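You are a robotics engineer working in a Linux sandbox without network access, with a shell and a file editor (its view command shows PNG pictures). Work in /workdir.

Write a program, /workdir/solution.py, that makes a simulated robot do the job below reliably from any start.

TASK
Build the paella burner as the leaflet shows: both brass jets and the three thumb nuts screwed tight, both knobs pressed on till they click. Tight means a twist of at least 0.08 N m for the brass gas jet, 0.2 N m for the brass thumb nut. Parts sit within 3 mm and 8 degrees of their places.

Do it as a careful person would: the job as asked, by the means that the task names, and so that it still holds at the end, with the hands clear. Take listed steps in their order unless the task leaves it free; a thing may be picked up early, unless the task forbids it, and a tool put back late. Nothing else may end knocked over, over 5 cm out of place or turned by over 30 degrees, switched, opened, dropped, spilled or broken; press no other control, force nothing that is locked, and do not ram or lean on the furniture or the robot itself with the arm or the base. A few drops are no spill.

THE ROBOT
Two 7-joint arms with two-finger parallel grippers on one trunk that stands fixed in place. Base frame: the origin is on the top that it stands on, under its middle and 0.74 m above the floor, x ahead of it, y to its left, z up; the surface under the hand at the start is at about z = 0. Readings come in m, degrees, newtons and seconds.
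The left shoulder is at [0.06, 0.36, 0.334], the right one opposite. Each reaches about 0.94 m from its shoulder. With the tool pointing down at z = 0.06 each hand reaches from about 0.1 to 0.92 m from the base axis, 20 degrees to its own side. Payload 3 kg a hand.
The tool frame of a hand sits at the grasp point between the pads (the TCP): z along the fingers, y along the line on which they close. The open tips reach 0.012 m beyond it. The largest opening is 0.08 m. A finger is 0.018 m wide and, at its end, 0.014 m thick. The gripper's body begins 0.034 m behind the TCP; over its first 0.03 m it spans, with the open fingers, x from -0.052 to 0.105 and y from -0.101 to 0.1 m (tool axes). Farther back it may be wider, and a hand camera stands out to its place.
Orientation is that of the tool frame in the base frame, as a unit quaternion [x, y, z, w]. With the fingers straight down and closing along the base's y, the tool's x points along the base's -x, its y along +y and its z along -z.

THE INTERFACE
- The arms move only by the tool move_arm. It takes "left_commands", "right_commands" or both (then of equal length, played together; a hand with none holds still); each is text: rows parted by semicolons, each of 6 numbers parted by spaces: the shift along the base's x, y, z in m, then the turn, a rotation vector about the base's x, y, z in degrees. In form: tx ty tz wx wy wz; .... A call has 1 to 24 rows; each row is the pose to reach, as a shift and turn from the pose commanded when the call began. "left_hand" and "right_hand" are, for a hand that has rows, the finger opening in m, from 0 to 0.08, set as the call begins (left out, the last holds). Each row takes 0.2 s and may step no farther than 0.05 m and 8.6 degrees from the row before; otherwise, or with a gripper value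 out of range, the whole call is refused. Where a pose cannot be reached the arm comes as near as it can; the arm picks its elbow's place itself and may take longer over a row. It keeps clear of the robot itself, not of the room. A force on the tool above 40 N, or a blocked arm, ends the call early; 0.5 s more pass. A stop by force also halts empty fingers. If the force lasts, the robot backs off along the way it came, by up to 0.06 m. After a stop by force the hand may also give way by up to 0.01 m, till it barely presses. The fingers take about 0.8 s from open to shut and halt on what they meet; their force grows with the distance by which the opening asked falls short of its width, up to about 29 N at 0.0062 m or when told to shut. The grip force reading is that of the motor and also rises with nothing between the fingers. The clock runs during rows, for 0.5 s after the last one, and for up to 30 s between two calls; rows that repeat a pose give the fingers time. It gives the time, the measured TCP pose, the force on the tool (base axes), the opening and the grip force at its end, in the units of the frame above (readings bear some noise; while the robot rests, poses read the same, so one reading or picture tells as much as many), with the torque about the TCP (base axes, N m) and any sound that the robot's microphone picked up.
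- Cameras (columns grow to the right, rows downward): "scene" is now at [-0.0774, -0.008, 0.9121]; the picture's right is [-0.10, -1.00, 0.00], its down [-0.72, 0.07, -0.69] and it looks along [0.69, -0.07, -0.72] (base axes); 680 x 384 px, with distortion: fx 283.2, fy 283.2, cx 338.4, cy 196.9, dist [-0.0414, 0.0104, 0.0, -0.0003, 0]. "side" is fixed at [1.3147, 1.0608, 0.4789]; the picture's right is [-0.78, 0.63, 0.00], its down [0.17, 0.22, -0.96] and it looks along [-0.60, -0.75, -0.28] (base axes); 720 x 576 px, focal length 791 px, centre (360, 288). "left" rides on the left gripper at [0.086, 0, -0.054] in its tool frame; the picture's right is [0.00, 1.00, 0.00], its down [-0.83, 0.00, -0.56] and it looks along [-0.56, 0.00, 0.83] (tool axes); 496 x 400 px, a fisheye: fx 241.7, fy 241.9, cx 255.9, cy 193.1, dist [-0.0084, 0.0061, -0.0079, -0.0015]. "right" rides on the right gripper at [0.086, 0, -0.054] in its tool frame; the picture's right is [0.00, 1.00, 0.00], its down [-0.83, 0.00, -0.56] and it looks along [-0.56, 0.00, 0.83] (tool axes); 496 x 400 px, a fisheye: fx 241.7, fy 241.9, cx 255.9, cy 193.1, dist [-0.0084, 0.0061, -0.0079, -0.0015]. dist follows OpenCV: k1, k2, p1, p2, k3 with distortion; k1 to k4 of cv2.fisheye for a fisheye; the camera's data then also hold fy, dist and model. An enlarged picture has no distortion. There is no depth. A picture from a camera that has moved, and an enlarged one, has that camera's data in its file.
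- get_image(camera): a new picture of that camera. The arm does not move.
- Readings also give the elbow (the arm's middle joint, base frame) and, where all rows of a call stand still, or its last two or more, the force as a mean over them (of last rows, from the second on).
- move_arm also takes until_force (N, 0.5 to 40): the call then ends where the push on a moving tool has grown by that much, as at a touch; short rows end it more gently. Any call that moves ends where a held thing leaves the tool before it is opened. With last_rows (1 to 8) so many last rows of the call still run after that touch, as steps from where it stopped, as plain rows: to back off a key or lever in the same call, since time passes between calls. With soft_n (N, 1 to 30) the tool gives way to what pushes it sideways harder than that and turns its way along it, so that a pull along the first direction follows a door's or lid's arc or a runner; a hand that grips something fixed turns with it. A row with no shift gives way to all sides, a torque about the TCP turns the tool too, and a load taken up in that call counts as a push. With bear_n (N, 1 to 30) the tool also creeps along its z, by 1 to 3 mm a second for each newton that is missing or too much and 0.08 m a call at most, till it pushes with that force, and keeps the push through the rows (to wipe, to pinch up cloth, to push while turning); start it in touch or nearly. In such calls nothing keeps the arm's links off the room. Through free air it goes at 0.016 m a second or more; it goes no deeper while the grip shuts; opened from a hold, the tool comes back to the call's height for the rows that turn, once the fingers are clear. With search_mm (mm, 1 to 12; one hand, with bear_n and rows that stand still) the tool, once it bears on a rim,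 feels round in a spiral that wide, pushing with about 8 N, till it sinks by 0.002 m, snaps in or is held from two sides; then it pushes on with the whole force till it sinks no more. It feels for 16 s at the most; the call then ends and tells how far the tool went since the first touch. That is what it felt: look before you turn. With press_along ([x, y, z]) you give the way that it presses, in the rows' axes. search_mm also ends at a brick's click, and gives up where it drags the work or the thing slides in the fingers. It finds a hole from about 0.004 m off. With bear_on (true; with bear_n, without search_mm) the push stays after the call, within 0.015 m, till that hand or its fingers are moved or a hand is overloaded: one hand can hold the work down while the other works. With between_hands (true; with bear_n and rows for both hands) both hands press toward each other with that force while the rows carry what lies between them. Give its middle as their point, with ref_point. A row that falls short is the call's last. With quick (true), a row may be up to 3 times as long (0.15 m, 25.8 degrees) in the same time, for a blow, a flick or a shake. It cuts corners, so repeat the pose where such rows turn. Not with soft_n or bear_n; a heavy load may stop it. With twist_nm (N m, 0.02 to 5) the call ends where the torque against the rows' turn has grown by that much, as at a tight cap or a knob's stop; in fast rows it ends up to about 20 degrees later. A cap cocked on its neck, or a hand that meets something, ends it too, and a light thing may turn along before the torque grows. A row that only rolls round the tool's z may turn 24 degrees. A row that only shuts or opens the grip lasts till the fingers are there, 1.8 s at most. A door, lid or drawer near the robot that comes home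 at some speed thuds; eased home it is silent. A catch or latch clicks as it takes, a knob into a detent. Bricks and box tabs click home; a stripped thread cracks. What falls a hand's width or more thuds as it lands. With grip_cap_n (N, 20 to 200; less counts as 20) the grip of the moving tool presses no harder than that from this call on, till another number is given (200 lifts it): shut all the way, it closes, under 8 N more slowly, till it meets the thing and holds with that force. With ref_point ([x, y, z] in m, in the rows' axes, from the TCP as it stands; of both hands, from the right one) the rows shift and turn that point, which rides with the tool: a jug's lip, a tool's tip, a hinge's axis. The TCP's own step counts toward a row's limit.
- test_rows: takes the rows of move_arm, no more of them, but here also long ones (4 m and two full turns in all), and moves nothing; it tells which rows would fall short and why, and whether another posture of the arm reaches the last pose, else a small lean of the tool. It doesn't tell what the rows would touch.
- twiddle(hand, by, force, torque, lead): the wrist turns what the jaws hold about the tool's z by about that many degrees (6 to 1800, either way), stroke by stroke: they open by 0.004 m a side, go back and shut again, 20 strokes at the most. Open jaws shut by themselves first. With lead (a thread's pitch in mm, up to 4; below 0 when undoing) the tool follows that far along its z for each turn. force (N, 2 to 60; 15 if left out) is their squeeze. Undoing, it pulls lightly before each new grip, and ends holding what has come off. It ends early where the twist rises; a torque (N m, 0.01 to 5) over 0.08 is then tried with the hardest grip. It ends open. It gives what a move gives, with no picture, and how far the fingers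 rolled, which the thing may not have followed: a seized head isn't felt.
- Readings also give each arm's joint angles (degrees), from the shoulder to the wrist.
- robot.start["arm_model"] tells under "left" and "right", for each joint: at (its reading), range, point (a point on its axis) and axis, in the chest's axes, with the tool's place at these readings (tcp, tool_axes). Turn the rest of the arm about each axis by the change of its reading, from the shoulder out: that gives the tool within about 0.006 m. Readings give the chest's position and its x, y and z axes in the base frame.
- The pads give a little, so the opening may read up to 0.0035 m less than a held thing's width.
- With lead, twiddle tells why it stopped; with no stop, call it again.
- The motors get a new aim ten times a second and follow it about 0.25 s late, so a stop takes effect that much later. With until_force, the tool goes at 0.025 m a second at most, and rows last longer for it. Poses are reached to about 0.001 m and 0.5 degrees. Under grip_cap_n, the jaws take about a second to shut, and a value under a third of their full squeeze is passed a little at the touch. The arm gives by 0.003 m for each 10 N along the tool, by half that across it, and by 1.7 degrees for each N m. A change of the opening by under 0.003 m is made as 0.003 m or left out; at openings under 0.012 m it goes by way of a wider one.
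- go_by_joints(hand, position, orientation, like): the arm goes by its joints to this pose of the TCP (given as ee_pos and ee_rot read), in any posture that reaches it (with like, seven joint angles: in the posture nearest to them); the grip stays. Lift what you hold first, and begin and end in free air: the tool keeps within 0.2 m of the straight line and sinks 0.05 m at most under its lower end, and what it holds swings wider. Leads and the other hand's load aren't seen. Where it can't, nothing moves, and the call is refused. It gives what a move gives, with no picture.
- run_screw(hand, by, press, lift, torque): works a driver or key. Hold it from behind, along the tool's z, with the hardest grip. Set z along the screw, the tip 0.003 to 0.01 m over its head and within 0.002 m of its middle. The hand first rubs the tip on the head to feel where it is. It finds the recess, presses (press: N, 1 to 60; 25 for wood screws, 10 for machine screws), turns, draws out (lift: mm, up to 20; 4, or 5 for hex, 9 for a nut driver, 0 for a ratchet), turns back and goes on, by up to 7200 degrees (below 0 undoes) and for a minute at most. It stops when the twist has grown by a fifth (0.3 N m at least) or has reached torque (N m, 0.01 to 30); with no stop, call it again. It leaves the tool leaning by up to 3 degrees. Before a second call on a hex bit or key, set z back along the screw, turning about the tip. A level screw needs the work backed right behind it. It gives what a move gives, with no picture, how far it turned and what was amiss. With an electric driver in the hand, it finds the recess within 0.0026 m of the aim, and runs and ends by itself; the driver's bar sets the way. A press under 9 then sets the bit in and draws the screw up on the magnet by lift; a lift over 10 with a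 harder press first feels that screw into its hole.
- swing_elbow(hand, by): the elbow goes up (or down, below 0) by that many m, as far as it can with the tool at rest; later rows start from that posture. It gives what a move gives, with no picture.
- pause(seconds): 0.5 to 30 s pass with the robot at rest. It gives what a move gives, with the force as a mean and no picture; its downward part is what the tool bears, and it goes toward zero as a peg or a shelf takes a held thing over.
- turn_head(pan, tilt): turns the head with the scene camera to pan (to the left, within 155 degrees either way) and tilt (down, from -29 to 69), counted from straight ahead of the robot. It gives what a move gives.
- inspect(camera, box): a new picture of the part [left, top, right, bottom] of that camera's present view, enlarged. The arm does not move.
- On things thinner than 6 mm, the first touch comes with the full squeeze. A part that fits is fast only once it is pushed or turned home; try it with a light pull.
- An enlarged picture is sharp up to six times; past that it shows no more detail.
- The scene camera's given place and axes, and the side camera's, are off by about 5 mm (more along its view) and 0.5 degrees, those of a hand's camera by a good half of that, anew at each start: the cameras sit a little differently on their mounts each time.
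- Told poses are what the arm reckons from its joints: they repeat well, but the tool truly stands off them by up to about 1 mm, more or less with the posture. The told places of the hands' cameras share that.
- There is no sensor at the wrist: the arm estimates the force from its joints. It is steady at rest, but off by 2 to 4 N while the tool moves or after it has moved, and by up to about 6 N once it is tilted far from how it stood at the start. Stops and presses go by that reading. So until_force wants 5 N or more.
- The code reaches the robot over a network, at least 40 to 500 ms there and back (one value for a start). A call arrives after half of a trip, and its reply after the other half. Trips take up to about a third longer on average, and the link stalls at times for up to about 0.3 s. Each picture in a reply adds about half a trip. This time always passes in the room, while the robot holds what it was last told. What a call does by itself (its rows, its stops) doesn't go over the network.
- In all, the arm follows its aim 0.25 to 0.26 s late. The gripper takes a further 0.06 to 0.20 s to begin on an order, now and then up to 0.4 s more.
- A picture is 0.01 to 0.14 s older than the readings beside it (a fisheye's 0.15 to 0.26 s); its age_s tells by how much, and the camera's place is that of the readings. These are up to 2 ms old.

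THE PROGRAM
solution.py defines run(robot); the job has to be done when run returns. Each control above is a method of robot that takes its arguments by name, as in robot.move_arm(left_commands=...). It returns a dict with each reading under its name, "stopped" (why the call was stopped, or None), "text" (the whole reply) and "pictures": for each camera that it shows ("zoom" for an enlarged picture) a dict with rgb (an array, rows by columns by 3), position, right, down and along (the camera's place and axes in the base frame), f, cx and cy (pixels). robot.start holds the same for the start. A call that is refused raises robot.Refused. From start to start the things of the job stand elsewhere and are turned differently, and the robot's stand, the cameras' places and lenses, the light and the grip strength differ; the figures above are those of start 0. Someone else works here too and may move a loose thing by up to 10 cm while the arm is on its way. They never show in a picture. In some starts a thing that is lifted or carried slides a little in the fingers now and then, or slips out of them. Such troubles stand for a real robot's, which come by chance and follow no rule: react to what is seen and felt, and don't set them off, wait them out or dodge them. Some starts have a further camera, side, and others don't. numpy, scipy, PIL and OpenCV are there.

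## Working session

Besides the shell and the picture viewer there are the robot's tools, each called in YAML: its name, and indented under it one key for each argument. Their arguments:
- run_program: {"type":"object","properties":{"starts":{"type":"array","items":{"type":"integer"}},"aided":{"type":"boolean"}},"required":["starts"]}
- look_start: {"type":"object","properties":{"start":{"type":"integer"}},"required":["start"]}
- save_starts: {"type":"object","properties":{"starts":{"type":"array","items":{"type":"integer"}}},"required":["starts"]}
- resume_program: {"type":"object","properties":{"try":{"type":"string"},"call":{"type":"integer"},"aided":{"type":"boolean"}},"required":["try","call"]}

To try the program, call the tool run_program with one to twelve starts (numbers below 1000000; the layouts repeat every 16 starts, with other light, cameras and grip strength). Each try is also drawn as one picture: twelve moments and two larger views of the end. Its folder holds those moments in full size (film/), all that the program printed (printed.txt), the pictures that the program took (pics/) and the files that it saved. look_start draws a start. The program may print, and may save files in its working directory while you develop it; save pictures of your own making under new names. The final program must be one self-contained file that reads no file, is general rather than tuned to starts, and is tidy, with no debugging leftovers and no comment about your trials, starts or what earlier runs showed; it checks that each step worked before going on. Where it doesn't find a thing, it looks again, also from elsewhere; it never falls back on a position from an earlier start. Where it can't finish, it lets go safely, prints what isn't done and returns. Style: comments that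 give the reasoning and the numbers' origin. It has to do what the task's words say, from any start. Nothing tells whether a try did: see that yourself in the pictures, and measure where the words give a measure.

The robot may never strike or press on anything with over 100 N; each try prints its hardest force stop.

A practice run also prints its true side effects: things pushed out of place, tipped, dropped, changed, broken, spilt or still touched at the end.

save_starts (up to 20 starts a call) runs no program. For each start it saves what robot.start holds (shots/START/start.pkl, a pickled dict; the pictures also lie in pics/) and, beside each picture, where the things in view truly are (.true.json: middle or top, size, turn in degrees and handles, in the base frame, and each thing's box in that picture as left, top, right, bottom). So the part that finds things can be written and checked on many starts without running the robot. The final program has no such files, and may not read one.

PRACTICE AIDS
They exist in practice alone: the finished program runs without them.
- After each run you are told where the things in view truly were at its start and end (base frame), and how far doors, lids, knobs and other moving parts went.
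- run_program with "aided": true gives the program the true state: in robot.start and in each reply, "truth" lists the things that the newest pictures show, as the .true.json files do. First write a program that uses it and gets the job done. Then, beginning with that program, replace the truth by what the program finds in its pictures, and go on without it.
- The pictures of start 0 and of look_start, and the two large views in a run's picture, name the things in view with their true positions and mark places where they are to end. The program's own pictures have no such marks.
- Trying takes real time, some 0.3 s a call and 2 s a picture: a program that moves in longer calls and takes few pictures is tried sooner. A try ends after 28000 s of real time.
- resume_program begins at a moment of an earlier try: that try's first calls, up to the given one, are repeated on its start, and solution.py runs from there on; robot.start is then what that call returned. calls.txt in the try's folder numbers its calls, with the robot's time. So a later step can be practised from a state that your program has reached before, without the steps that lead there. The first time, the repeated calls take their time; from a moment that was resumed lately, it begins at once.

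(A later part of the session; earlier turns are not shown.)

```bash
cd /workdir/src; cat d_job.py
```

```text
# -------------------------------------------------------------------------------------- the job

TALLEST = 101       # the top of a mounted pan rest
TRAY = 4            # the height of a tray's floor
HOVER = 35          # from this far above its grasp the hand sees a part well and touches nothing
# The share of an outline that lies on edges is 0.7 or more for a thing in plain view, and up to
# 0.55 for a look-alike. Where the thing is known to be, less will do.
PLAIN, SURE, GOOD = 0.73, 0.62, 0.42
# The base stands in the middle of the table, which is 1110 wide and begins, beyond the leaflet,
# at x = 345. Views down on these spots, whose y counts from the base, cover it.
STATIONS = np.array([(x, y) for y in (0, -200, 200, -400, 400) for x in (450, 630)])
# Where the hands meet: in easy reach of both, and so high that a level palm clears everything.
MEETING = (520, 0, 270)
# The leaflet stands on an easel whose foot ends before x = 335 and which leans back by 30 degrees.
EASEL = np.array([(335 - 0.58 * z, y, z) for z in range(0, 270, 10) for y in range(-450, 400, 10)])


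@dataclass(eq=False)
class Part:
    kind: Kind
    pose: np.ndarray            # on the table; in the hand's or the base's frame if held or built
    view: View = None           # the last view from above that showed it
    quality: float = 1

    @property
    def middle(self):
        return apply(self.pose, self.kind.shape.middle)

    @property
    def cloud(self):
        return apply(self.pose, self.kind.shape.cloud)

    @property
    def stance(self):
        return max(self.kind.stances, key=lambda stance: stance[2, :3] @ self.pose[2, :3])

    @property
    def fallen(self):
        return self.stance is not self.kind.stances[0]

    @property
    def grasps(self):
        return self.kind.holds if self.fallen else self.kind.grasps


@dataclass
class Plan:
    merit: float
    arm: Arm
    part: Part
    grasp: Grasp
    target: np.ndarray          # in the base's frame
    seat: int = None            # None where the part is only set down on the way
    onward: Grasp = None        # by which the other hand is to take a fallen part over
    fastened: bool = False
    doubted: bool = False       # a look for it on its seat has failed once

    @property
    def gripped(self):
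        """Whether the shut fingers stand as far apart as they should; the pads give by 3.5 mm."""
        return max(self.grasp.width - 4, 0.5) < self.arm.opening < self.grasp.width + 2.5


def best_of(plans):
    return max(filter(None, plans), key=lambda plan: plan.merit, default=None)


def misfit(kind, pose, goal):
    """How far the feet and the top are from where they belong."""
    points = np.array([*kind.feet, (0, 0, 2 * kind.shape.middle[2])])
    return norm(apply(pose, points) - apply(goal, points), axis=1).max()


def meeting(arm, hold, grasp):
    """The part's pose at which the two hands on it lean alike, each toward its own side."""
    first, second = hold.pose[:3, 2], grasp.pose[:3, 2]
    side = arm.sign * (first - second) / norm(first - second)
    up = first + second - 0.01 * arm.sign * hold.pose[:3, 1]    # the last is for opposed hands
    ahead = np.cross(side, up) / norm(np.cross(side, up))
    pose = frame(MEETING)
    pose[:3, :3] = ahead, side, np.cross(ahead, side)
    return pose @ frame(-hold.pose[:3, 3])


def shy(kind, grasp):
    """Where a hand takes a part over. A round one is short, so it gets less of it than usual."""
    return backed(grasp.pose, 4 * kind.round)


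class Job:
    def __init__(self, robot):
        self.arms = [Arm(robot, 'right'), Arm(robot, 'left')]
        self.base = None
        self.loose, self.built = [], {}         # built is keyed by (kind, seat)
        self.held = None                        # the plan under way, once its part is in the hand
        self.placed = None                      # the same, once the part was left on its seat
        self.hints = []                         # where parts went missing
        self.swept = False                      # all the table was seen since one went missing
        self.floors = []                        # (outline, height) of what is known to be flat
        self.snags = 0                          # since the last part went in
        self.bumps = []                         # where a hand was when it came to one of them
        self.cleared = []                       # parts lifted since then: none is moved aside twice

    # ------------------------------------------------------------------------- what is where

    def bodies(self, but=None):
        """(shape, pose) of everything that stands on the table."""
        poses = [(part, self.base @ part.pose) for part in self.built.values()]
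        poses += [(part, part.pose) for part in self.loose]
        return [(BASE_SHAPE, self.base)] + [(part.kind.rough, pose)
                                            for part, pose in poses if part is not but]

    def cloud(self, near, radius, but=None):
        points = np.concatenate([EASEL] + [apply(pose, shape.cloud)
                                           for shape, pose in self.bodies(but)])
        return points[norm(points[:, :2] - near[:2], axis=1) < radius]

    def open_seats(self, kind):
        return [seat for seat in range(len(kind.seats)) if (kind, seat) not in self.built]

    def missing(self, kind):
        return len(self.open_seats(kind)) - sum(part.kind is kind for part in self.loose)

    @property
    def due(self):
        """The kinds that are still to go in."""
        return [kind for kind in KINDS if self.open_seats(kind)]

    @property
    def lacking(self):
        """The kinds with parts at unknown places; the large first, as they mimic the small."""
        return sorted(filter(self.missing, KINDS), key=lambda kind: -kind.shape.radius)

    @property
    def centre(self):
        """The y of the table's middle."""
        return 0 if self.base is None else self.base[1, 3]

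    def holds(self, arm):
        return self.held is not None and self.held.arm is arm

    def nearer_arm(self, spot):
        return min(self.arms, key=lambda arm: norm(arm.shoulder - spot[:2]))

    # ------------------------------------------------------------------------- getting about

    def rise(self, arm):
        """Lifts the hand straight up till its load is above everything; gives that height."""
        load = self.held.part.cloud if self.holds(arm) else np.zeros((1, 3))
        height = TALLEST + 17 + max(12, -(load @ arm.aim[2, :3]).min())
        if arm.aim[2, 3] < height - 2:
            arm.move(raised(arm.aim, height - arm.aim[2, 3]), step=25)
        return height

    def park(self, arm):
        """Takes the hand out of the other's way, but not into the room beyond the table."""
        y = arm.shoulder[1] if self.base is None else self.centre + 500 * arm.sign
        # Any nearer to the shoulder, the elbow would have to swing out.
        home = frame((620, y, 400), -45 * arm.sign)
        if norm((arm.aim - home)[:3, 3]) > 10:
            self.rise(arm)
            if arm.play(arm.line(home, 45)):
                raise Snag(f'the {arm.side} hand was stopped on its way out')
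            if arm.twist > 40 or norm((arm.pose - home)[:3, 3]) > 8:
                arm.straighten(home)

    def travel(self, arm, goal, opening=None):
        """Up, across and down to the goal, with the other hand out of the way."""
        self.park(self.arms[arm is self.arms[0]])
        if norm((goal - arm.aim)[:2, 3]) > 5 or abs(arm.swing(arm.aim, goal)) > 5:
            drop = self.rise(arm) - goal[2, 3]
            arm.lift_elbow()
            if arm.twist > 60:
                self.park(arm)                  # a hand-over leaves the arm wound up
            if drop < 2:
                arm.move(goal, settle=True, opening=opening)
                return
            arm.move(raised(goal, drop), opening=opening)
        if goal[2, 3] < arm.aim[2, 3]:
            arm.move(goal, step=5, settle=True, opening=opening, guard=12)
        else:
            arm.move(goal, step=15, settle=True, opening=opening)

    def overlook(self, arm, spot, height, radius, aside=45):
        """A view from above; aside turns the hand from the middle of its last joint's range."""
        out = np.clip(spot[:2], (390, self.centre - 470), (740, self.centre + 470)) - arm.shoulder
        at = arm.shoulder + out * min(1, 740 / norm(out))
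        yaw = np.degrees(np.arctan2(out[1], out[0])) + arm.sign * (aside - 45)
        self.travel(arm, frame((*at, height), yaw), opening=80)
        return arm.look(np.array((*spot[:2], 15)), radius)

    # ------------------------------------------------------------------------ finding things

    @staticmethod
    def candidates(view, shape, colour, stances, spot, radius, step):
        """The poses around the spot that match the view, the best first and no two alike."""
        shifts = np.mgrid[-radius:radius:step, -radius:radius:step, :1].reshape(3, -1).T
        found = []
        for stance in stances:
            pose = frame((*spot[:2], 0)) @ stance
            scores = view.match(shape, pose, shifts, step, colour=colour)
            for _ in range(6):
                best = scores.argmax()
                found.append((scores[best], frame(shifts[best]) @ pose))
                scores[norm(shifts - shifts[best], axis=1) < 12] = 0
        chosen = []
        for score, pose in sorted(found, key=lambda item: -item[0]):
            if score > 0.35 and not any(
                    norm((pose - other)[:3, 3]) < 8 and norm(rotvec(pose @ inv(other))) < 20
                    for other in chosen):
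                chosen.append(pose)
                yield pose

    def find_base(self):
        """Looks where the base was last, or straight ahead, and then all around that."""
        stances = [frame(yaw=yaw) for yaw in range(0, 360, 5)]
        for spot in [(520, 0) if self.base is None else self.base[:2, 3], *STATIONS[:6]]:
            arm = min(self.arms, key=lambda arm: (self.holds(arm), norm(arm.shoulder - spot)))
            view = self.overlook(arm, spot, 320, 260)
            starts = [] if self.base is None else [frame((*self.base[:2, 3], 0), yaw_of(self.base))]
            found = self.candidates(view, BASE_SHAPE, 'blue', stances, spot, 160, 5)
            for pose in itertools.chain(starts, itertools.islice(found, 3)):
                load = [(part.kind.shape, pose @ part.pose) for part in self.built.values()]
                pose, quality = fit(BASE_SHAPE, pose, [view], (5, 5, 3, 0.5, 0.5, 3),
                                    (8, 5, 3, 2, 1), load)
                if (quality or 0) > SURE:
                    self.base = frame((*pose[:2, 3], 0), yaw_of(pose))
                    return
        raise Snag('the base was not found')

    def calibrate(self, arm):
        """Finds how the camera really sits on the hand, from views of the base all round."""
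        views = [self.overlook(arm, self.base[:2, 3], height, radius, aside)
                 for height, radius, aside in ((250, 190, 105), (140, 130, 35), (250, 190, -35),
                                               (140, 130, -105))]
        base, quality = fit(BASE_SHAPE, self.base, views, (5, 5, 0.01, 0.01, 0.01, 2),
                            (8, 5, 3, 2, 1.2, 0.8, 0.8), mount_spread=(3, 3, 3, 0.5, 0.5, 0.5))
        if (quality or 0) < SURE:
            arm.mount[:] = arm.told_mount
            raise Snag(f'the {arm.side} camera could not be calibrated')
        self.base, arm.calibrated = base, True

    def measure_loose(self, kind, pose, views, reach, but=None, rises=(0,), askew=False):
        """Fits a part that rests by itself; None if too little shows, False if it is not there."""
        others = self.bodies(but)
        if askew or pose[2, 2] < np.cos(np.radians(2.5)):
            spread = [4, 4, 4, 6, 6, 6]             # it may lean on a tray's rim or on another part
        else:
            pose, spread = frame(pose[:3, 3], yaw_of(pose)), [3, 3, 2, 0.5, 0.5, 3]
        if kind.round:
            spread[5] = 1e-6
        pose, quality = best_fit(kind.rough, [raised(pose, rise) for rise in rises], views, spread,
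                                 (reach, reach * 0.6, 1.5), others, axes=pose)
        if quality and kind.key:
            pose = truest_twin(kind, pose, views[-1])
        pose, quality = fit(kind.shape, pose, views, spread, (1.5, 1, 0.7), others, axes=pose)
        if quality is None:
            return None
        colour = max(view.colour_shares(kind.shape, pose, kind.colour, others)[1] for view in views)
        return Part(kind, pose, views[-1], quality) if quality > GOOD and colour > 0.4 else False

    def vacant(self, shape, pose):
        """Whether the shape lies on the table, and clear of all that is known."""
        x, y, _ = apply(pose, shape.middle)
        known = cKDTree(self.cloud(pose[:3, 3], 250))
        return (345 < x < 780 and abs(y - self.centre) < 555
                and (known.query(apply(pose, shape.cloud))[0] < 2.5).mean() < 0.1)

    def convincing(self, part, views):
        """Whether a part that was not known shows plainly, in its colour, at a place of its own."""
        kind = part.kind
        shares = [view.colour_shares(kind.shape, part.pose, kind.colour, self.bodies())
                  for view in views]
        # Straight edges are all about, so a part that has them is held to a higher standard.
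        return (part.quality > (SURE if kind.round else PLAIN)
                and self.vacant(kind.rough, part.pose)
                and any(seen > 0.6 and coloured > 0.8 for seen, coloured in shares))

    def detect(self, kind, views, spot, radius):
        """Adds the unknown parts of this kind. Two views also tell how a fallen one lies."""
        thorough, found = len(views) > 1, []
        for k, stance in enumerate(kind.stances if thorough else kind.stances[:1]):
            alike = abs(stance[2, 2]) > 0.99 and (kind.round or kind.rough is not kind.shape)
            turned = [frame((0, 0, TRAY), yaw_of(self.base) + yaw) @ stance
                      for yaw in range(0, 360, 360 if alike else 5)]
            for view in views:
                poses = self.candidates(view, kind.rough, kind.colour, turned, spot, radius, 2.5)
                for pose in itertools.islice((p for p in poses if self.vacant(kind.rough, p)), 10):
                    found.append(self.measure_loose(kind, pose, views, 6 if thorough else 3.5,
                                                    askew=thorough))
        # In doubt, a part stands upright.
        for part in sorted(filter(None, found), key=lambda part: 0.05 * part.fallen - part.quality):
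            if self.missing(kind) and self.convincing(part, views):
                self.loose.append(part)

    def miss(self, spot):
        self.hints.append(spot[:2])
        self.swept = False

    def forget(self, part):
        self.loose.remove(part)
        self.miss(part.middle)

< truncated lines 306-576 >
...(180, 0, 0)))
            if flipped and flipped.quality > 0.1 + (seen.quality if seen else SURE):
                part.pose = flipped.pose
                raise Snag(f'the {kind.name} lies the other way round')
        seen = seen and self.measure_loose(kind, seen.pose, views, 1.5, part)
        if not seen:
            self.forget(part)
            raise Snag(f'the {kind.name} is no longer where it was seen')
        part.pose = seen.pose
        self.take(plan, part.pose @ plan.grasp.pose, part.pose)
        self.loose.remove(part)
        arm.move(raised(arm.aim, 15), step=5)

    def take(self, plan, hand, pose):
        """Goes straight in to that pose of the hand, and grips the part, which is at the other."""
        arm, part = plan.arm, plan.part
        arm.move(backed(hand, 25), step=5, guard=12)
        arm.move(hand, step=4, settle=True, guard=10)
        arm.grip(0)
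        if not plan.gripped:
            raise Snag(f'the fingers closed to {arm.opening:.1f} mm on the {part.kind.name}')
        part.pose = inv(arm.pose) @ pose
        part.pose[1, 3] -= (part.pose @ plan.grasp.pose)[1, 3]     # the pads have centred it
        self.held, arm.heard = plan, ''

    def hand_over(self):
        """Passes a fallen part to the other hand, which then holds it the right way up."""
        old = self.held
        giver, part, kind, grasp = old.arm, old.part, old.part.kind, old.onward
        taker = self.arms[giver is self.arms[0]]
        self.travel(giver, meeting(giver, old.grasp, grasp) @ old.grasp.pose)
        taker.move(backed(giver.pose @ part.pose @ grasp.pose, 130), opening=grasp.wide)
        views = []
        for distance in (110, HOVER + 10):
            taker.move(backed(giver.pose @ part.pose @ grasp.pose, distance), step=15, settle=True)
            views.append(taker.look(apply(giver.pose, part.middle), kind.shape.radius + 12))
            self.measure_held(views, giver.pose, [(gripper_shape(giver.opening), giver.pose)])
        # If no better place turns up, it is stood up where it lay.
        spot = apply(self.base @ old.target, kind.shape.middle)[:2]
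        plan = Plan(0, taker, part, grasp, inv(self.base) @ frame((*spot, TRAY)) @ kind.stances[0])
        pose = giver.pose @ part.pose
        self.take(plan, pose @ shy(kind, grasp), pose)
        self.draw_back()
        if self.held:
            self.held = (self.direct_plan([part]) or self.detour_plan(part)
                         or self.shift_plan(part) or plan)

    def set_down(self):
        plan = self.held
        arm, part = plan.arm, plan.part
        down = self.base @ plan.target @ inv(part.pose)
        self.travel(arm, raised(down, 25))
        arm.feel(raised(down, -10), 6, step=2.5)
        arm.grip(plan.grasp.wide)
        part.pose, part.view = self.base @ plan.target, None
        self.loose.append(part)
        self.held = None

    @staticmethod
    def look_at_seat(arm, kind, goal, lift):
        """A wide and a close view of a part that hangs lift above its goal."""
        middle = apply(raised(goal, lift / 2), kind.shape.middle)
        feet = apply(raised(goal, lift / 2 + 8), np.array(kind.feet))
        local = apply(inv(arm.pose @ arm.mount), feet)
        foot = feet[np.argmax(local[:, 2] / norm(local, axis=1))]
        return [arm.look(middle, max(80, kind.shape.radius + 15)), arm.look(foot, 24 + lift / 3)]

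    def measure_base(self, views, load):
        others = self.bodies()[1:] + [load]
        base, quality = fit(BASE_SHAPE, frame((*self.base[:2, 3], 0), yaw_of(self.base)), views,
                            (3, 3, 1, 0.1, 0.1, 1), (5, 3, 1.8, 1, 0.7), others)
        if (quality or 0) < GOOD:
            raise Snag('the base is not where it was')
        self.base = base

    def measure_held(self, views, hand, others=()):
        part, kind, firm = self.held.part, self.held.part.kind, self.held.grasp.firm
        # It lies flat against the pads, but may have slid down or swung between them, and three
        # times as far if it is held off its middle.
        starts = [nudged(hand @ part.pose, (0, 0, -slide, 0, swing, 0), hand)
                  for swing in (0, 5, -5, 10, -10) for slide in (0, 3, 6, 9)]
        give = 1 if firm else 3
        refit = functools.partial(
            best_fit, kind.shape, views=views, others=others, axes=hand,
            spread=(0.7 * give, 0.5, 2, 2, 3 * give, 1e-6 if kind.round else 2),
            reaches=(4, 2.5, 1.5, 1, 0.7, 0.6)[firm:])
        pose, quality = refit(starts)
        if kind.key and quality < 0.92:
            twin, better = refit([truest_twin(kind, pose, views[0])])
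            if better > quality + 0.04:
                pose, quality = twin, better
        if quality < SURE:
            raise Snag(f'the {kind.name} is not seen in the hand')
        part.pose = inv(hand) @ pose

    def line_up(self):
        """Brings the held part right over its seat. Gives the hand's pose with the part seated."""
        plan = self.held
        arm, part, kind = plan.arm, plan.part, plan.part.kind
        lift = kind.entry + 10
        self.travel(arm, raised(self.base @ plan.target @ inv(part.pose), lift))
        for _ in range(4):
            if not plan.gripped:
                raise Snag(f'the {kind.name} has left its place between the fingers')
            views = self.look_at_seat(arm, kind, self.base @ plan.target, lift)
            self.measure_held(views, views[0].hand)
            self.measure_base(views, (kind.shape, views[0].hand @ part.pose))
            goal = self.base @ plan.target
            seated = goal @ inv(part.pose) @ inv(views[0].hand) @ arm.pose
            if misfit(kind, views[0].hand @ part.pose, raised(goal, lift)) < 4:
                return seated
            arm.move(raised(seated, lift), step=5, settle=True, guard=12)
        raise Snag(f'the {kind.name} does not stay still over its seat')

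    def insert(self):
        """Lowers the held part onto its seat, and lets go."""
        plan = self.held
        arm, kind = plan.arm, plan.part.kind
        seated = self.line_up()
        arm.move(raised(seated, kind.entry + 3), step=3, settle=True, guard=8)
        arm.feel(raised(seated, -1.5), 6)
        if (arm.pose - seated)[2, 3] > kind.catch + 2 and plan.gripped:
            # It stands on the rim of its hole or on the tip of its pin.
            arm.play([arm.aim] * 2, bear_n=8, search_mm=3)
            arm.aim = arm.pose
        aside, gap = norm((arm.pose - seated)[:2, 3]), (arm.pose - seated)[2, 3]
        if gap > kind.catch + 2 or aside > 3.2:
            raise Snag(f'the {kind.name} stopped {gap:.1f} mm above its seat, {aside:.1f} mm aside')
        arm.grip(plan.grasp.wide)
        self.held, self.placed = None, plan

    def secure(self):
        """Looks at the part that was left on its seat, and fastens it or counts it as built."""
        plan = self.placed
        arm, kind = plan.arm, plan.part.kind
        hand = self.base @ plan.target @ plan.grasp.pose
        self.travel(arm, raised(hand, HOVER + 20 * plan.doubted), opening=plan.grasp.wide)
        views = self.look_at_seat(arm, kind, self.base @ plan.target, 0)
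        self.measure_base(views, (kind.shape, self.base @ plan.target))
        goal = self.base @ plan.target
        heights = [0 if plan.fastened else kind.catch, 0, kind.entry / 2, kind.entry]
        pose, quality = best_fit(kind.shape, [raised(goal, height) for height in heights], views,
                                 (1, 1, 3, 2, 2, 1e-6 if kind.round else 2), (3, 2, 1.2, 0.8, 0.6),
                                 self.bodies())
        gap = np.clip((pose - goal)[2, 3], 0, kind.catch)
        if quality < GOOD or misfit(kind, pose, raised(goal, gap)) > 2.8:
            if plan.doubted:
                self.placed = None
                self.miss(pose[:3, 3])
                if quality > GOOD:
                    self.loose.append(Part(kind, pose))
            plan.doubted = True
            raise Snag(f'the {kind.name} is not seen in its place')
        # Without the click, a knob is only taken to be home if it is well below its catch.
        if not kind.catch or plan.fastened and gap < (1.5 if kind.screws or arm.clicked else 0.6):
            self.built[kind, plan.seat] = Part(kind, plan.target)
            self.placed, self.snags, self.bumps, self.cleared = None, 0, [], []
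            print(f'Fitted: {kind.name}, {misfit(kind, pose, goal):.1f} mm from its place.')
        else:
            self.snags += plan.fastened
            (self.screw if kind.screws else self.press)(plan, gap)
            plan.fastened = True

    def screw(self, plan, gap):
        """Turns a part down its thread, in strokes as long as the room around it allows."""
        arm, kind = plan.arm, plan.part.kind
        seated = self.base @ plan.target @ plan.grasp.pose
        middle = seated[:3, 3]
        cloud = self.cloud(middle, 150)

        def free(yaw):
            hand = frame(middle, yaw)
            return arm.ease(hand) > 0 and clearance(hand, plan.grasp, cloud) > 1.5

        # The plan has left room for 60 degrees.
        first = yaw_of(seated)
        last = first - 50
        while first - last < 230 and free(last - 5) and free(last - 10):
            last -= 5
        while first - last < 230 and free(first + 5) and free(first + 10):
            first += 5
        arm.move(raised(seated, gap), step=4, guard=10)
        lead = (first - last) / 360                 # a stroke's way down a thread of 1 mm pitch
        # The wrist's estimate of the twist drifts by 0.1 N m, too much to go by. But the rim has
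        # corners, and these spread the jaws only if the part stands fast against the hardest grip.
        # One more stroke then passes the peak, of about 0.2 N m on a jet and 0.4 N m on a nut:
        # twice what the task asks.
        fast = False
        for height in np.arange(gap, -3, -lead):
            start = middle + (0, 0, max(height, 0))
            arm.move(frame(start, first))
            arm.grip(0)
            if not plan.gripped:
                raise Snag(f'the {kind.name} has come off its thread')
            widths = [arm.opening]
            for share in [1] if fast or height > 0 else np.arange(1, 10) / 9:
                sunk = start - (0, 0, share * (lead + 0.3))
                arm.move(frame(sunk, first + share * (last - first)))
                widths.append(arm.opening)
            arm.grip(plan.grasp.wide)
            if fast:
                arm.move(seated)
                return
            fast = height <= 0 and (widths - np.minimum.accumulate(widths)).max() > 0.25
        raise Snag(f'the {kind.name} does not get tight')

    def press(self, plan, gap):
        """Presses a knob home with the shut fingertips, harder each time till it clicks."""
        arm = plan.arm
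        top = apply(self.base @ plan.target, 2 * plan.part.kind.shape.middle)
        hand = frame(top + (0, 0, 12), yaw_of(arm.aim))
        arm.grip(0)
        # The arm gives by up to 0.4 mm for each N. A call ends at 40 N, but only 0.25 s later,
        # so the last and faster push gets to the 45 N that the stiffest clip may need.
        for force, step in ((30, 1), (36, 1), (39, 2)):
            arm.move(raised(hand, gap + 4), step=5)
            arm.feel(raised(hand, -4 - 0.5 * force), force, step)
            if arm.clicked:
                break
        arm.move(raised(hand, 15), step=5)

    # ------------------------------------------------------------------------- step by step

    def advance(self):
        """Takes the next step, whichever that is."""
        blind = [arm for arm in self.arms if not arm.calibrated]
        if self.base is None:
            self.find_base()
        elif blind:
            self.calibrate(blind[0])
            # The trays lie to either side of the base.
            self.survey(blind[0], self.base[:2, 3] + (25, 310 * blind[0].sign), 290, 190)
        elif self.placed:
            self.secure()
        elif not self.held:
            self.fetch(self.due[0])
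        elif self.held.onward:
            self.hand_over()
        elif self.held.seat is None:
            self.set_down()
        else:
            self.insert()

    def draw_back(self):
        """Sees what the hands still hold, and takes them out of the work."""
        plan = self.held
        if plan and plan.arm.opening < 0.5:
            self.held = None
            self.miss(plan.arm.pose[:3, 3])
            hand = self.base @ plan.target @ plan.grasp.pose
            if plan.seat is not None and norm((plan.arm.pose - hand)[:2, 3]) < 8:
                self.placed = plan              # it may have dropped right onto its seat
        for arm in sorted(self.arms, key=self.holds):
            if not self.holds(arm):
                if arm.asked == 0:
                    arm.grip(min(arm.opening + 8, 80))
                if norm(lean_of(arm.aim)) > 15:
                    arm.move(backed(arm.aim, 50), step=10)
            self.rise(arm)

    def recover(self):
        # Low down and beside the base, a hand may have met something that is not known of.
        self.bumps += [arm.pose for arm in self.arms
                       if arm.pose[2, 3] < TALLEST and abs(arm.pose[1, 3] - self.centre) > 170]
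        self.draw_back()
        if self.held or self.placed or self.snags > 1 or not self.floors:
            self.find_base()
        plan = self.held
        # A held part gets two more tries in this grasp, and is then put down and taken afresh.
        again = plan and plan.gripped and self.snags % 3
        if plan and not (again and plan.onward):
            self.held = (again and plan.seat is not None and self.direct_plan([plan.part])
                         or self.detour_plan(plan.part) or self.shift_plan(plan.part) or plan)

    def build(self):
        # A part takes three to six steps; the limit ends a round of steps that leads nowhere.
        troubled = False
        for _ in range(250):
            if not self.due or self.snags > 8:
                break
            try:
                self.recover() if troubled else self.advance()
                troubled = False
            except Snag as snag:
                print(f'Trying again: {snag}.')
                troubled = True
                self.snags += 1

    def finish(self):
        """Puts down what is still held, takes the hands clear and tells what is left undone."""
        try:
            self.draw_back()
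            if self.held:
                self.held = self.shift_plan(self.held.part) or self.held
                self.set_down()
            for arm in self.arms:
                self.park(arm)
        except Snag as snag:
            print(f'The hands are not clear: {snag}.')
        undone = [f'{len(self.open_seats(kind))} x {kind.name}' for kind in self.due]
        print('Not done: ' + ', '.join(undone) if undone else 'The burner is built.')


def run(robot):
    job = Job(robot)
    job.build()
    job.finish()
```

```bash
cd /workdir/src; sed -n 300,580p d_job.py
```

```text
        self.swept = False

    def forget(self, part):
        self.loose.remove(part)
        self.miss(part.middle)

    def survey(self, arm, spot, height=220, radius=150, asides=(45,)):
        """Looks down on the spot: checks the known parts there, and seeks the missing ones."""
        views = [self.overlook(arm, spot, height, radius, aside) for aside in asides]
        for part in list(self.loose):
            showing = [view for view in views if view.shows(part.middle, margin=20)]
            seen = showing and self.measure_loose(part.kind, part.pose, showing, 3, but=part)
            if seen:
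                part.pose, part.view = seen.pose, seen.view
            elif seen is False:
                self.forget(part)
        for kind in self.lacking:
            self.detect(kind, views, spot, radius * 1.2)

    def find_parts(self, kind):
        """Looks where parts went missing and then all over; again, if none of this kind is left."""
        both, stations = (-90, 45), STATIONS + (0, self.centre)
        hints, self.hints = self.hints, []
        for spot in hints[::-1][:3]:
            if self.lacking:
                self.survey(self.nearer_arm(spot), spot, asides=both)
        for spot in stations:
            if self.lacking and not self.swept:
                self.survey(self.nearer_arm(spot), spot)
        for spot in stations:
            if self.missing(kind) == len(self.open_seats(kind)):
                self.survey(self.nearer_arm(spot), spot, asides=both)
        self.swept = True
        if not self.floors:
            # The table is bare around the disc, where both hands reach it. A tray is convex, so
            # it is flat all over the hull of the parts that lie on it.
            self.floors = [(ConvexHull(oblong(145, 145, 0, self.base[:3, 3])[:, :2]), 0)]
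            for sign in (-1, 1):
                side = [part.cloud[:, :2] for part in self.loose
                        if sign * apply(inv(self.base), part.middle)[1] > 0]
                self.floors += [(ConvexHull(np.concatenate(side)), TRAY)] if side else []

    # ------------------------------------------------------------------------------ planning

    def rate(self, arm, part, pose):
        """For each grasp on the part at this pose, the hand's least margin to things and limits."""
        kind = part.kind
        watch = apply(pose, kind.shape.middle)
        cloud = self.cloud(watch, 130 + kind.shape.radius, part)
        floor = min(TRAY, apply(pose, kind.shape.corners)[:, 2].min())
        merits = []
        for grasp in part.grasps:
            hand = pose @ grasp.pose
            merit = min(arm.ease(hand), 7, 35 - norm(lean_of(hand)))
            if merit > 0 and (hand_cloud(grasp.width) @ hand[2, :3]).min() + hand[2, 3] < floor + 1:
                merit = 0
            if merit > 0:
                merit = min(merit, clearance(hand, grasp, cloud) - 1)
            if merit > 0:
                # It counts for half where something tall stands between the camera and the part,
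                # and for a third each time that a hand has come to grief there.
                eye = (backed(hand, HOVER) @ arm.mount)[:3, 3]
                way = (watch - eye) / norm(watch - eye)
                ahead = cloud[(cloud - watch) @ way < -20]
                blind = norm(np.cross(ahead - eye, way), axis=1).min(initial=99) < 8
                bumps = sum(norm((bump - hand)[:2, 3]) < 12 and abs(bump[:3, 1] @ hand[:3, 1]) > 0.9
                            for bump in self.bumps)
                merit *= (1 - abs(arm.wrist(hand)[2]) / 2000) / 2 ** blind / 3 ** bumps
            merits.append(merit)
        return np.array(merits)

    def pair(self, arm, part, goal, seat=None):
        """The best way for the arm to take the part to the goal, a pose on the table."""
        kind, grasps = part.kind, part.grasps
        if self.held:
            taking = np.array([7.0 * (self.holds(arm) and grasp is self.held.grasp)
                               for grasp in grasps])
        else:
            taking = self.rate(arm, part, part.pose)
        if seat is not None:
            taking *= [grasp.firm for grasp in grasps]
        if taking.max() <= 0:
            return None
        placing = self.rate(arm, part, goal)
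        if kind.screws and seat is not None:
            # The hand needs room to turn it by 60 degrees from there.
            placing = np.min([np.roll(placing, k) for k in range(7)], axis=0)
        i, j = np.indices((len(taking), len(placing)))
        least = np.minimum(taking[i], placing[j])
        merits = (least > 0) * (least + (taking[i] + placing[j]) / 20)
        if kind.round and not part.fallen:
            merits *= 10 * (i - j) % kind.symmetry == 0
        else:
            merits *= (i == j) * (1 - i // 2 / 20)      # the first grasps are the best balanced
        i, j = np.unravel_index(merits.argmax(), merits.shape)
        if merits[i, j] <= 0:
            return None
        target = inv(self.base) @ goal @ grasps[j].pose @ inv(grasps[i].pose)
        # All else being equal, the hand on the part's own side does it.
        return Plan(merits[i, j] * (1.15 if arm is self.nearer_arm(part.middle) else 1), arm, part,
                    grasps[i], target, seat)

    def righting_plan(self, part):
        """One hand takes a fallen part as it lies, and the other takes it over by its top."""
        kind, plans = part.kind, []
        for arm, other in (self.arms, self.arms[::-1]):
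            for hold, taking in zip(kind.holds, self.rate(arm, part, part.pose)):
                cloud = apply(hold.pose, hand_cloud(hold.width))
                for grasp in kind.grasps if taking > 0 else ():
                    pose = meeting(arm, hold, grasp)
                    room = min(clearance(shy(kind, grasp), grasp, cloud) - 1, 7,
                               arm.ease(pose @ hold.pose) / 3, other.ease(pose @ grasp.pose) / 3)
                    if room > 0:
                        plans.append(Plan(room * taking / 7 * (1 if grasp.firm else 0.7), arm, part,
                                          hold, inv(self.base) @ part.pose, onward=grasp))
        return best_of(plans)

    def direct_plan(self, parts):
        """The best way to bring one of these parts to the first seat in reach, or to right one."""
        kind = parts[0].kind
        for seat in self.open_seats(kind):
            plan = best_of(self.pair(arm, part, self.base @ kind.seats[seat], seat)
                           for part in parts for arm in self.arms if not part.fallen)
            if plan:
                return plan
        return best_of(self.righting_plan(part) for part in parts if part.fallen and not self.held)

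    def berths(self, part):
        """Free poses for the part, spread over the floors; first those far from things and rims."""
        kind, found, chosen = part.kind, [], []
        around = cKDTree(np.vstack([self.cloud(self.base[:2, 3], 900, part)[:, :2]]
                                   + [bump[:2, 3] for bump in self.bumps]))
        for outline, height in self.floors:
            (x0, y0), (x1, y1) = outline.min_bound, outline.max_bound
            grid = np.mgrid[x0:x1:10, y0:y1:10].reshape(2, -1).T
            normals, offsets = outline.equations[:, :2], outline.equations[:, 2]
            for yaw in range(0, 360, 360 if kind.round and not part.fallen else 45):
                pose = frame((0, 0, height), yaw_of(self.base) + yaw) @ part.stance
                points = apply(pose, kind.shape.cloud)[:, :2]
                points = points[np.unique(np.round(points / 6), axis=0, return_index=True)[1]]
                insets = -(grid @ normals.T + (points @ normals.T).max(0) + offsets).max(1)
                # The hull ends at the parts, some way inside the rim: 6 mm more is still flat.
                spots, insets = grid[insets > -6], insets[insets > -6]
                rooms = around.query(spots[:, None] + points)[0].min(1)
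                found += [(min(room, 70) + min(inset, 30), yaw, spot, pose)
                          for room, inset, spot in zip(rooms, insets, spots) if room > 8]
        for _, yaw, spot, pose in sorted(found, key=lambda berth: -berth[0]):
            if all(yaw != other or norm(spot - there) > 50 for other, there in chosen):
                chosen.append((yaw, spot))
                yield frame((*spot, 0)) @ pose

    def shift_plan(self, part, worth=lambda goal: 7):
        """A good way to set the part down at a berth; worth gives a berth's own merit."""
        best = None
        for goal in self.berths(part):
            plan = best_of(self.pair(arm, part, goal) for arm in self.arms)
            if plan:
                plan.merit = min(plan.merit, worth(goal))
                best = best_of((best, plan)) if plan.merit > 0 else best
            if best and best.merit > 2.5:
                break
        return best

    def detour_plan(self, part):
        """A way to set the part down where a hand can take it on to its seat."""
        def onward(pose):
            held, start = self.held, part.pose
            self.held, part.pose = None, pose
            plan = self.direct_plan([part])
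            self.held, part.pose = held, start
            return plan.merit if plan else 0

        return self.shift_plan(part, onward)

    def clearing_plan(self, part):
        """Moves away one of the fewest neighbours that keep the hands from the part."""
        loose = self.loose
        near = sorted((other for other in loose if other not in (part, *self.cleared)),
                      key=lambda other: norm(other.cloud - part.middle, axis=1).min())[:5]

        def room(crowd=(), moved=()):
            self.loose = [other for other in loose if other not in crowd] + list(moved)
            merit = max(self.rate(arm, part, part.pose).max() for arm in self.arms)
            self.loose = loose
            return merit

        needed, enough = max(room(), 0) + 1.5, []
        for crowd in (crowd for k in (1, 2, 3) for crowd in itertools.combinations(near, k)):
            if any(fewer <= set(crowd) for fewer in enough) or room(crowd) < needed:
                continue
            enough.append(set(crowd))
            for other in crowd:
                plan = self.shift_plan(
                    other, lambda goal: room(crowd, [Part(other.kind, goal)]) - needed)
                if plan:
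                    return plan
        return None

    def plan(self, parts):
        plan = self.direct_plan(parts)
        # Where no hand can do it in one go, the part is first set down at a better spot.
        for part in parts:
            plan = plan or self.detour_plan(part)
        for part in parts:
            plan = plan or self.clearing_plan(part)
        return plan

    # ------------------------------------------------------------------------------ handling

    def choose(self, kind):
        """The plan for the next part of this kind, by what is known of the table."""
        self.find_parts(kind)
        parts = [part for part in self.loose if part.kind is kind]
        if not parts:
            self.snags += 3                     # another search of the whole table promises little
            raise Snag(f'no {kind.name} was found')
        plan = self.plan(parts)
        if not plan:
            self.drag(max(parts, key=lambda part: (part.fallen, self.way_out(part)[0])))
            for part in parts:
                self.forget(part)
            raise Snag(f'no hand could take a {kind.name} as it lay')
        return plan

    def fetch(self, kind):
        plan = self.choose(kind)
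        # Somebody may have moved things since they were last seen.
        self.survey(plan.arm, plan.part.middle, 190, 125, (-90, 45) if plan.part.fallen else (45,))
        plan = self.choose(kind)
        self.pick(plan)
        self.cleared.append(plan.part)

    def way_out(self, part):
        """The shift by 45 mm that takes the part farthest from things and rims, and its merit."""
        around, points = cKDTree(self.cloud(part.middle, 900, part)[:, :2]), part.cloud[:, :2]

        def merit(shift):
            there = points + shift[:2]
            inset = max(-(there @ outline.equations[:, :2].T + outline.equations[:, 2]).max()
                        for outline, _ in self.floors)
            return min(around.query(there)[0].min(), 30) + min(inset, 0)

        return max(((merit(shift / 3) + merit(shift), shift)
                    for shift in (polar(45, a) for a in range(0, 360, 20))), key=lambda way: way[0])

    def drag(self, part):
        """The last resort: the shut fingertips bear on the part and draw it toward free floor."""
        shift, cloud = self.way_out(part)[1], self.cloud(part.middle, 200, part)
        spot = (part.middle + shift * min(part.kind.shape.radius, 60) / 180)[:2]
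        top = part.cloud[norm(part.cloud[:, :2] - spot, axis=1) < 14, 2].max(initial=0)

        def room(way):
            arm, hand = way
            return min(arm.ease(hand), *(clearance(end, Grasp(hand, 0), cloud)
                                         for end in (hand, frame(shift) @ hand)))

        hands = [frame((*spot, top + 12), yaw) for yaw in range(0, 360, 20)]
        arm, hand = max(itertools.product(self.arms, hands), key=room)
        if top and room((arm, hand)) > 1:
            self.travel(arm, raised(hand, 15), opening=0)
            if arm.feel(raised(hand, -12), 6):
                arm.play(arm.line(frame(shift) @ arm.aim, 2.5), bear_n=10)
                arm.aim = arm.pose
            self.rise(arm)

    def pick(self, plan):
        arm, part, kind = plan.arm, plan.part, plan.part.kind
        self.travel(arm, backed(part.pose @ plan.grasp.pose, HOVER), opening=plan.grasp.wide)
        # Together with the view from above, this one gives the height too.
        views = [part.view] if part.view and part.view.mount is arm.mount else []
        views.append(arm.look(part.middle, kind.shape.radius + 10))
        measure = functools.partial(self.measure_loose, kind, views=views[-1:], reach=3, but=part,
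                                    rises=(0, 2, -2, 4, -4))
        seen = measure(part.pose)
        if kind.round:
            # From afar its ends look alike. From here, the wrong end fits worse by about 0.2.
            flipped = measure(part.pose @ frame(2 * kind.shape.middle, 0, (180, 0, 0)))
            if flipped and flipped.quality > 0.1 + (seen.quality if seen else SURE):
                part.pose = flipped.pose
                raise Snag(f'the {kind.name} lies the other way round')
        seen = seen and self.measure_loose(kind, seen.pose, views, 1.5, part)
```

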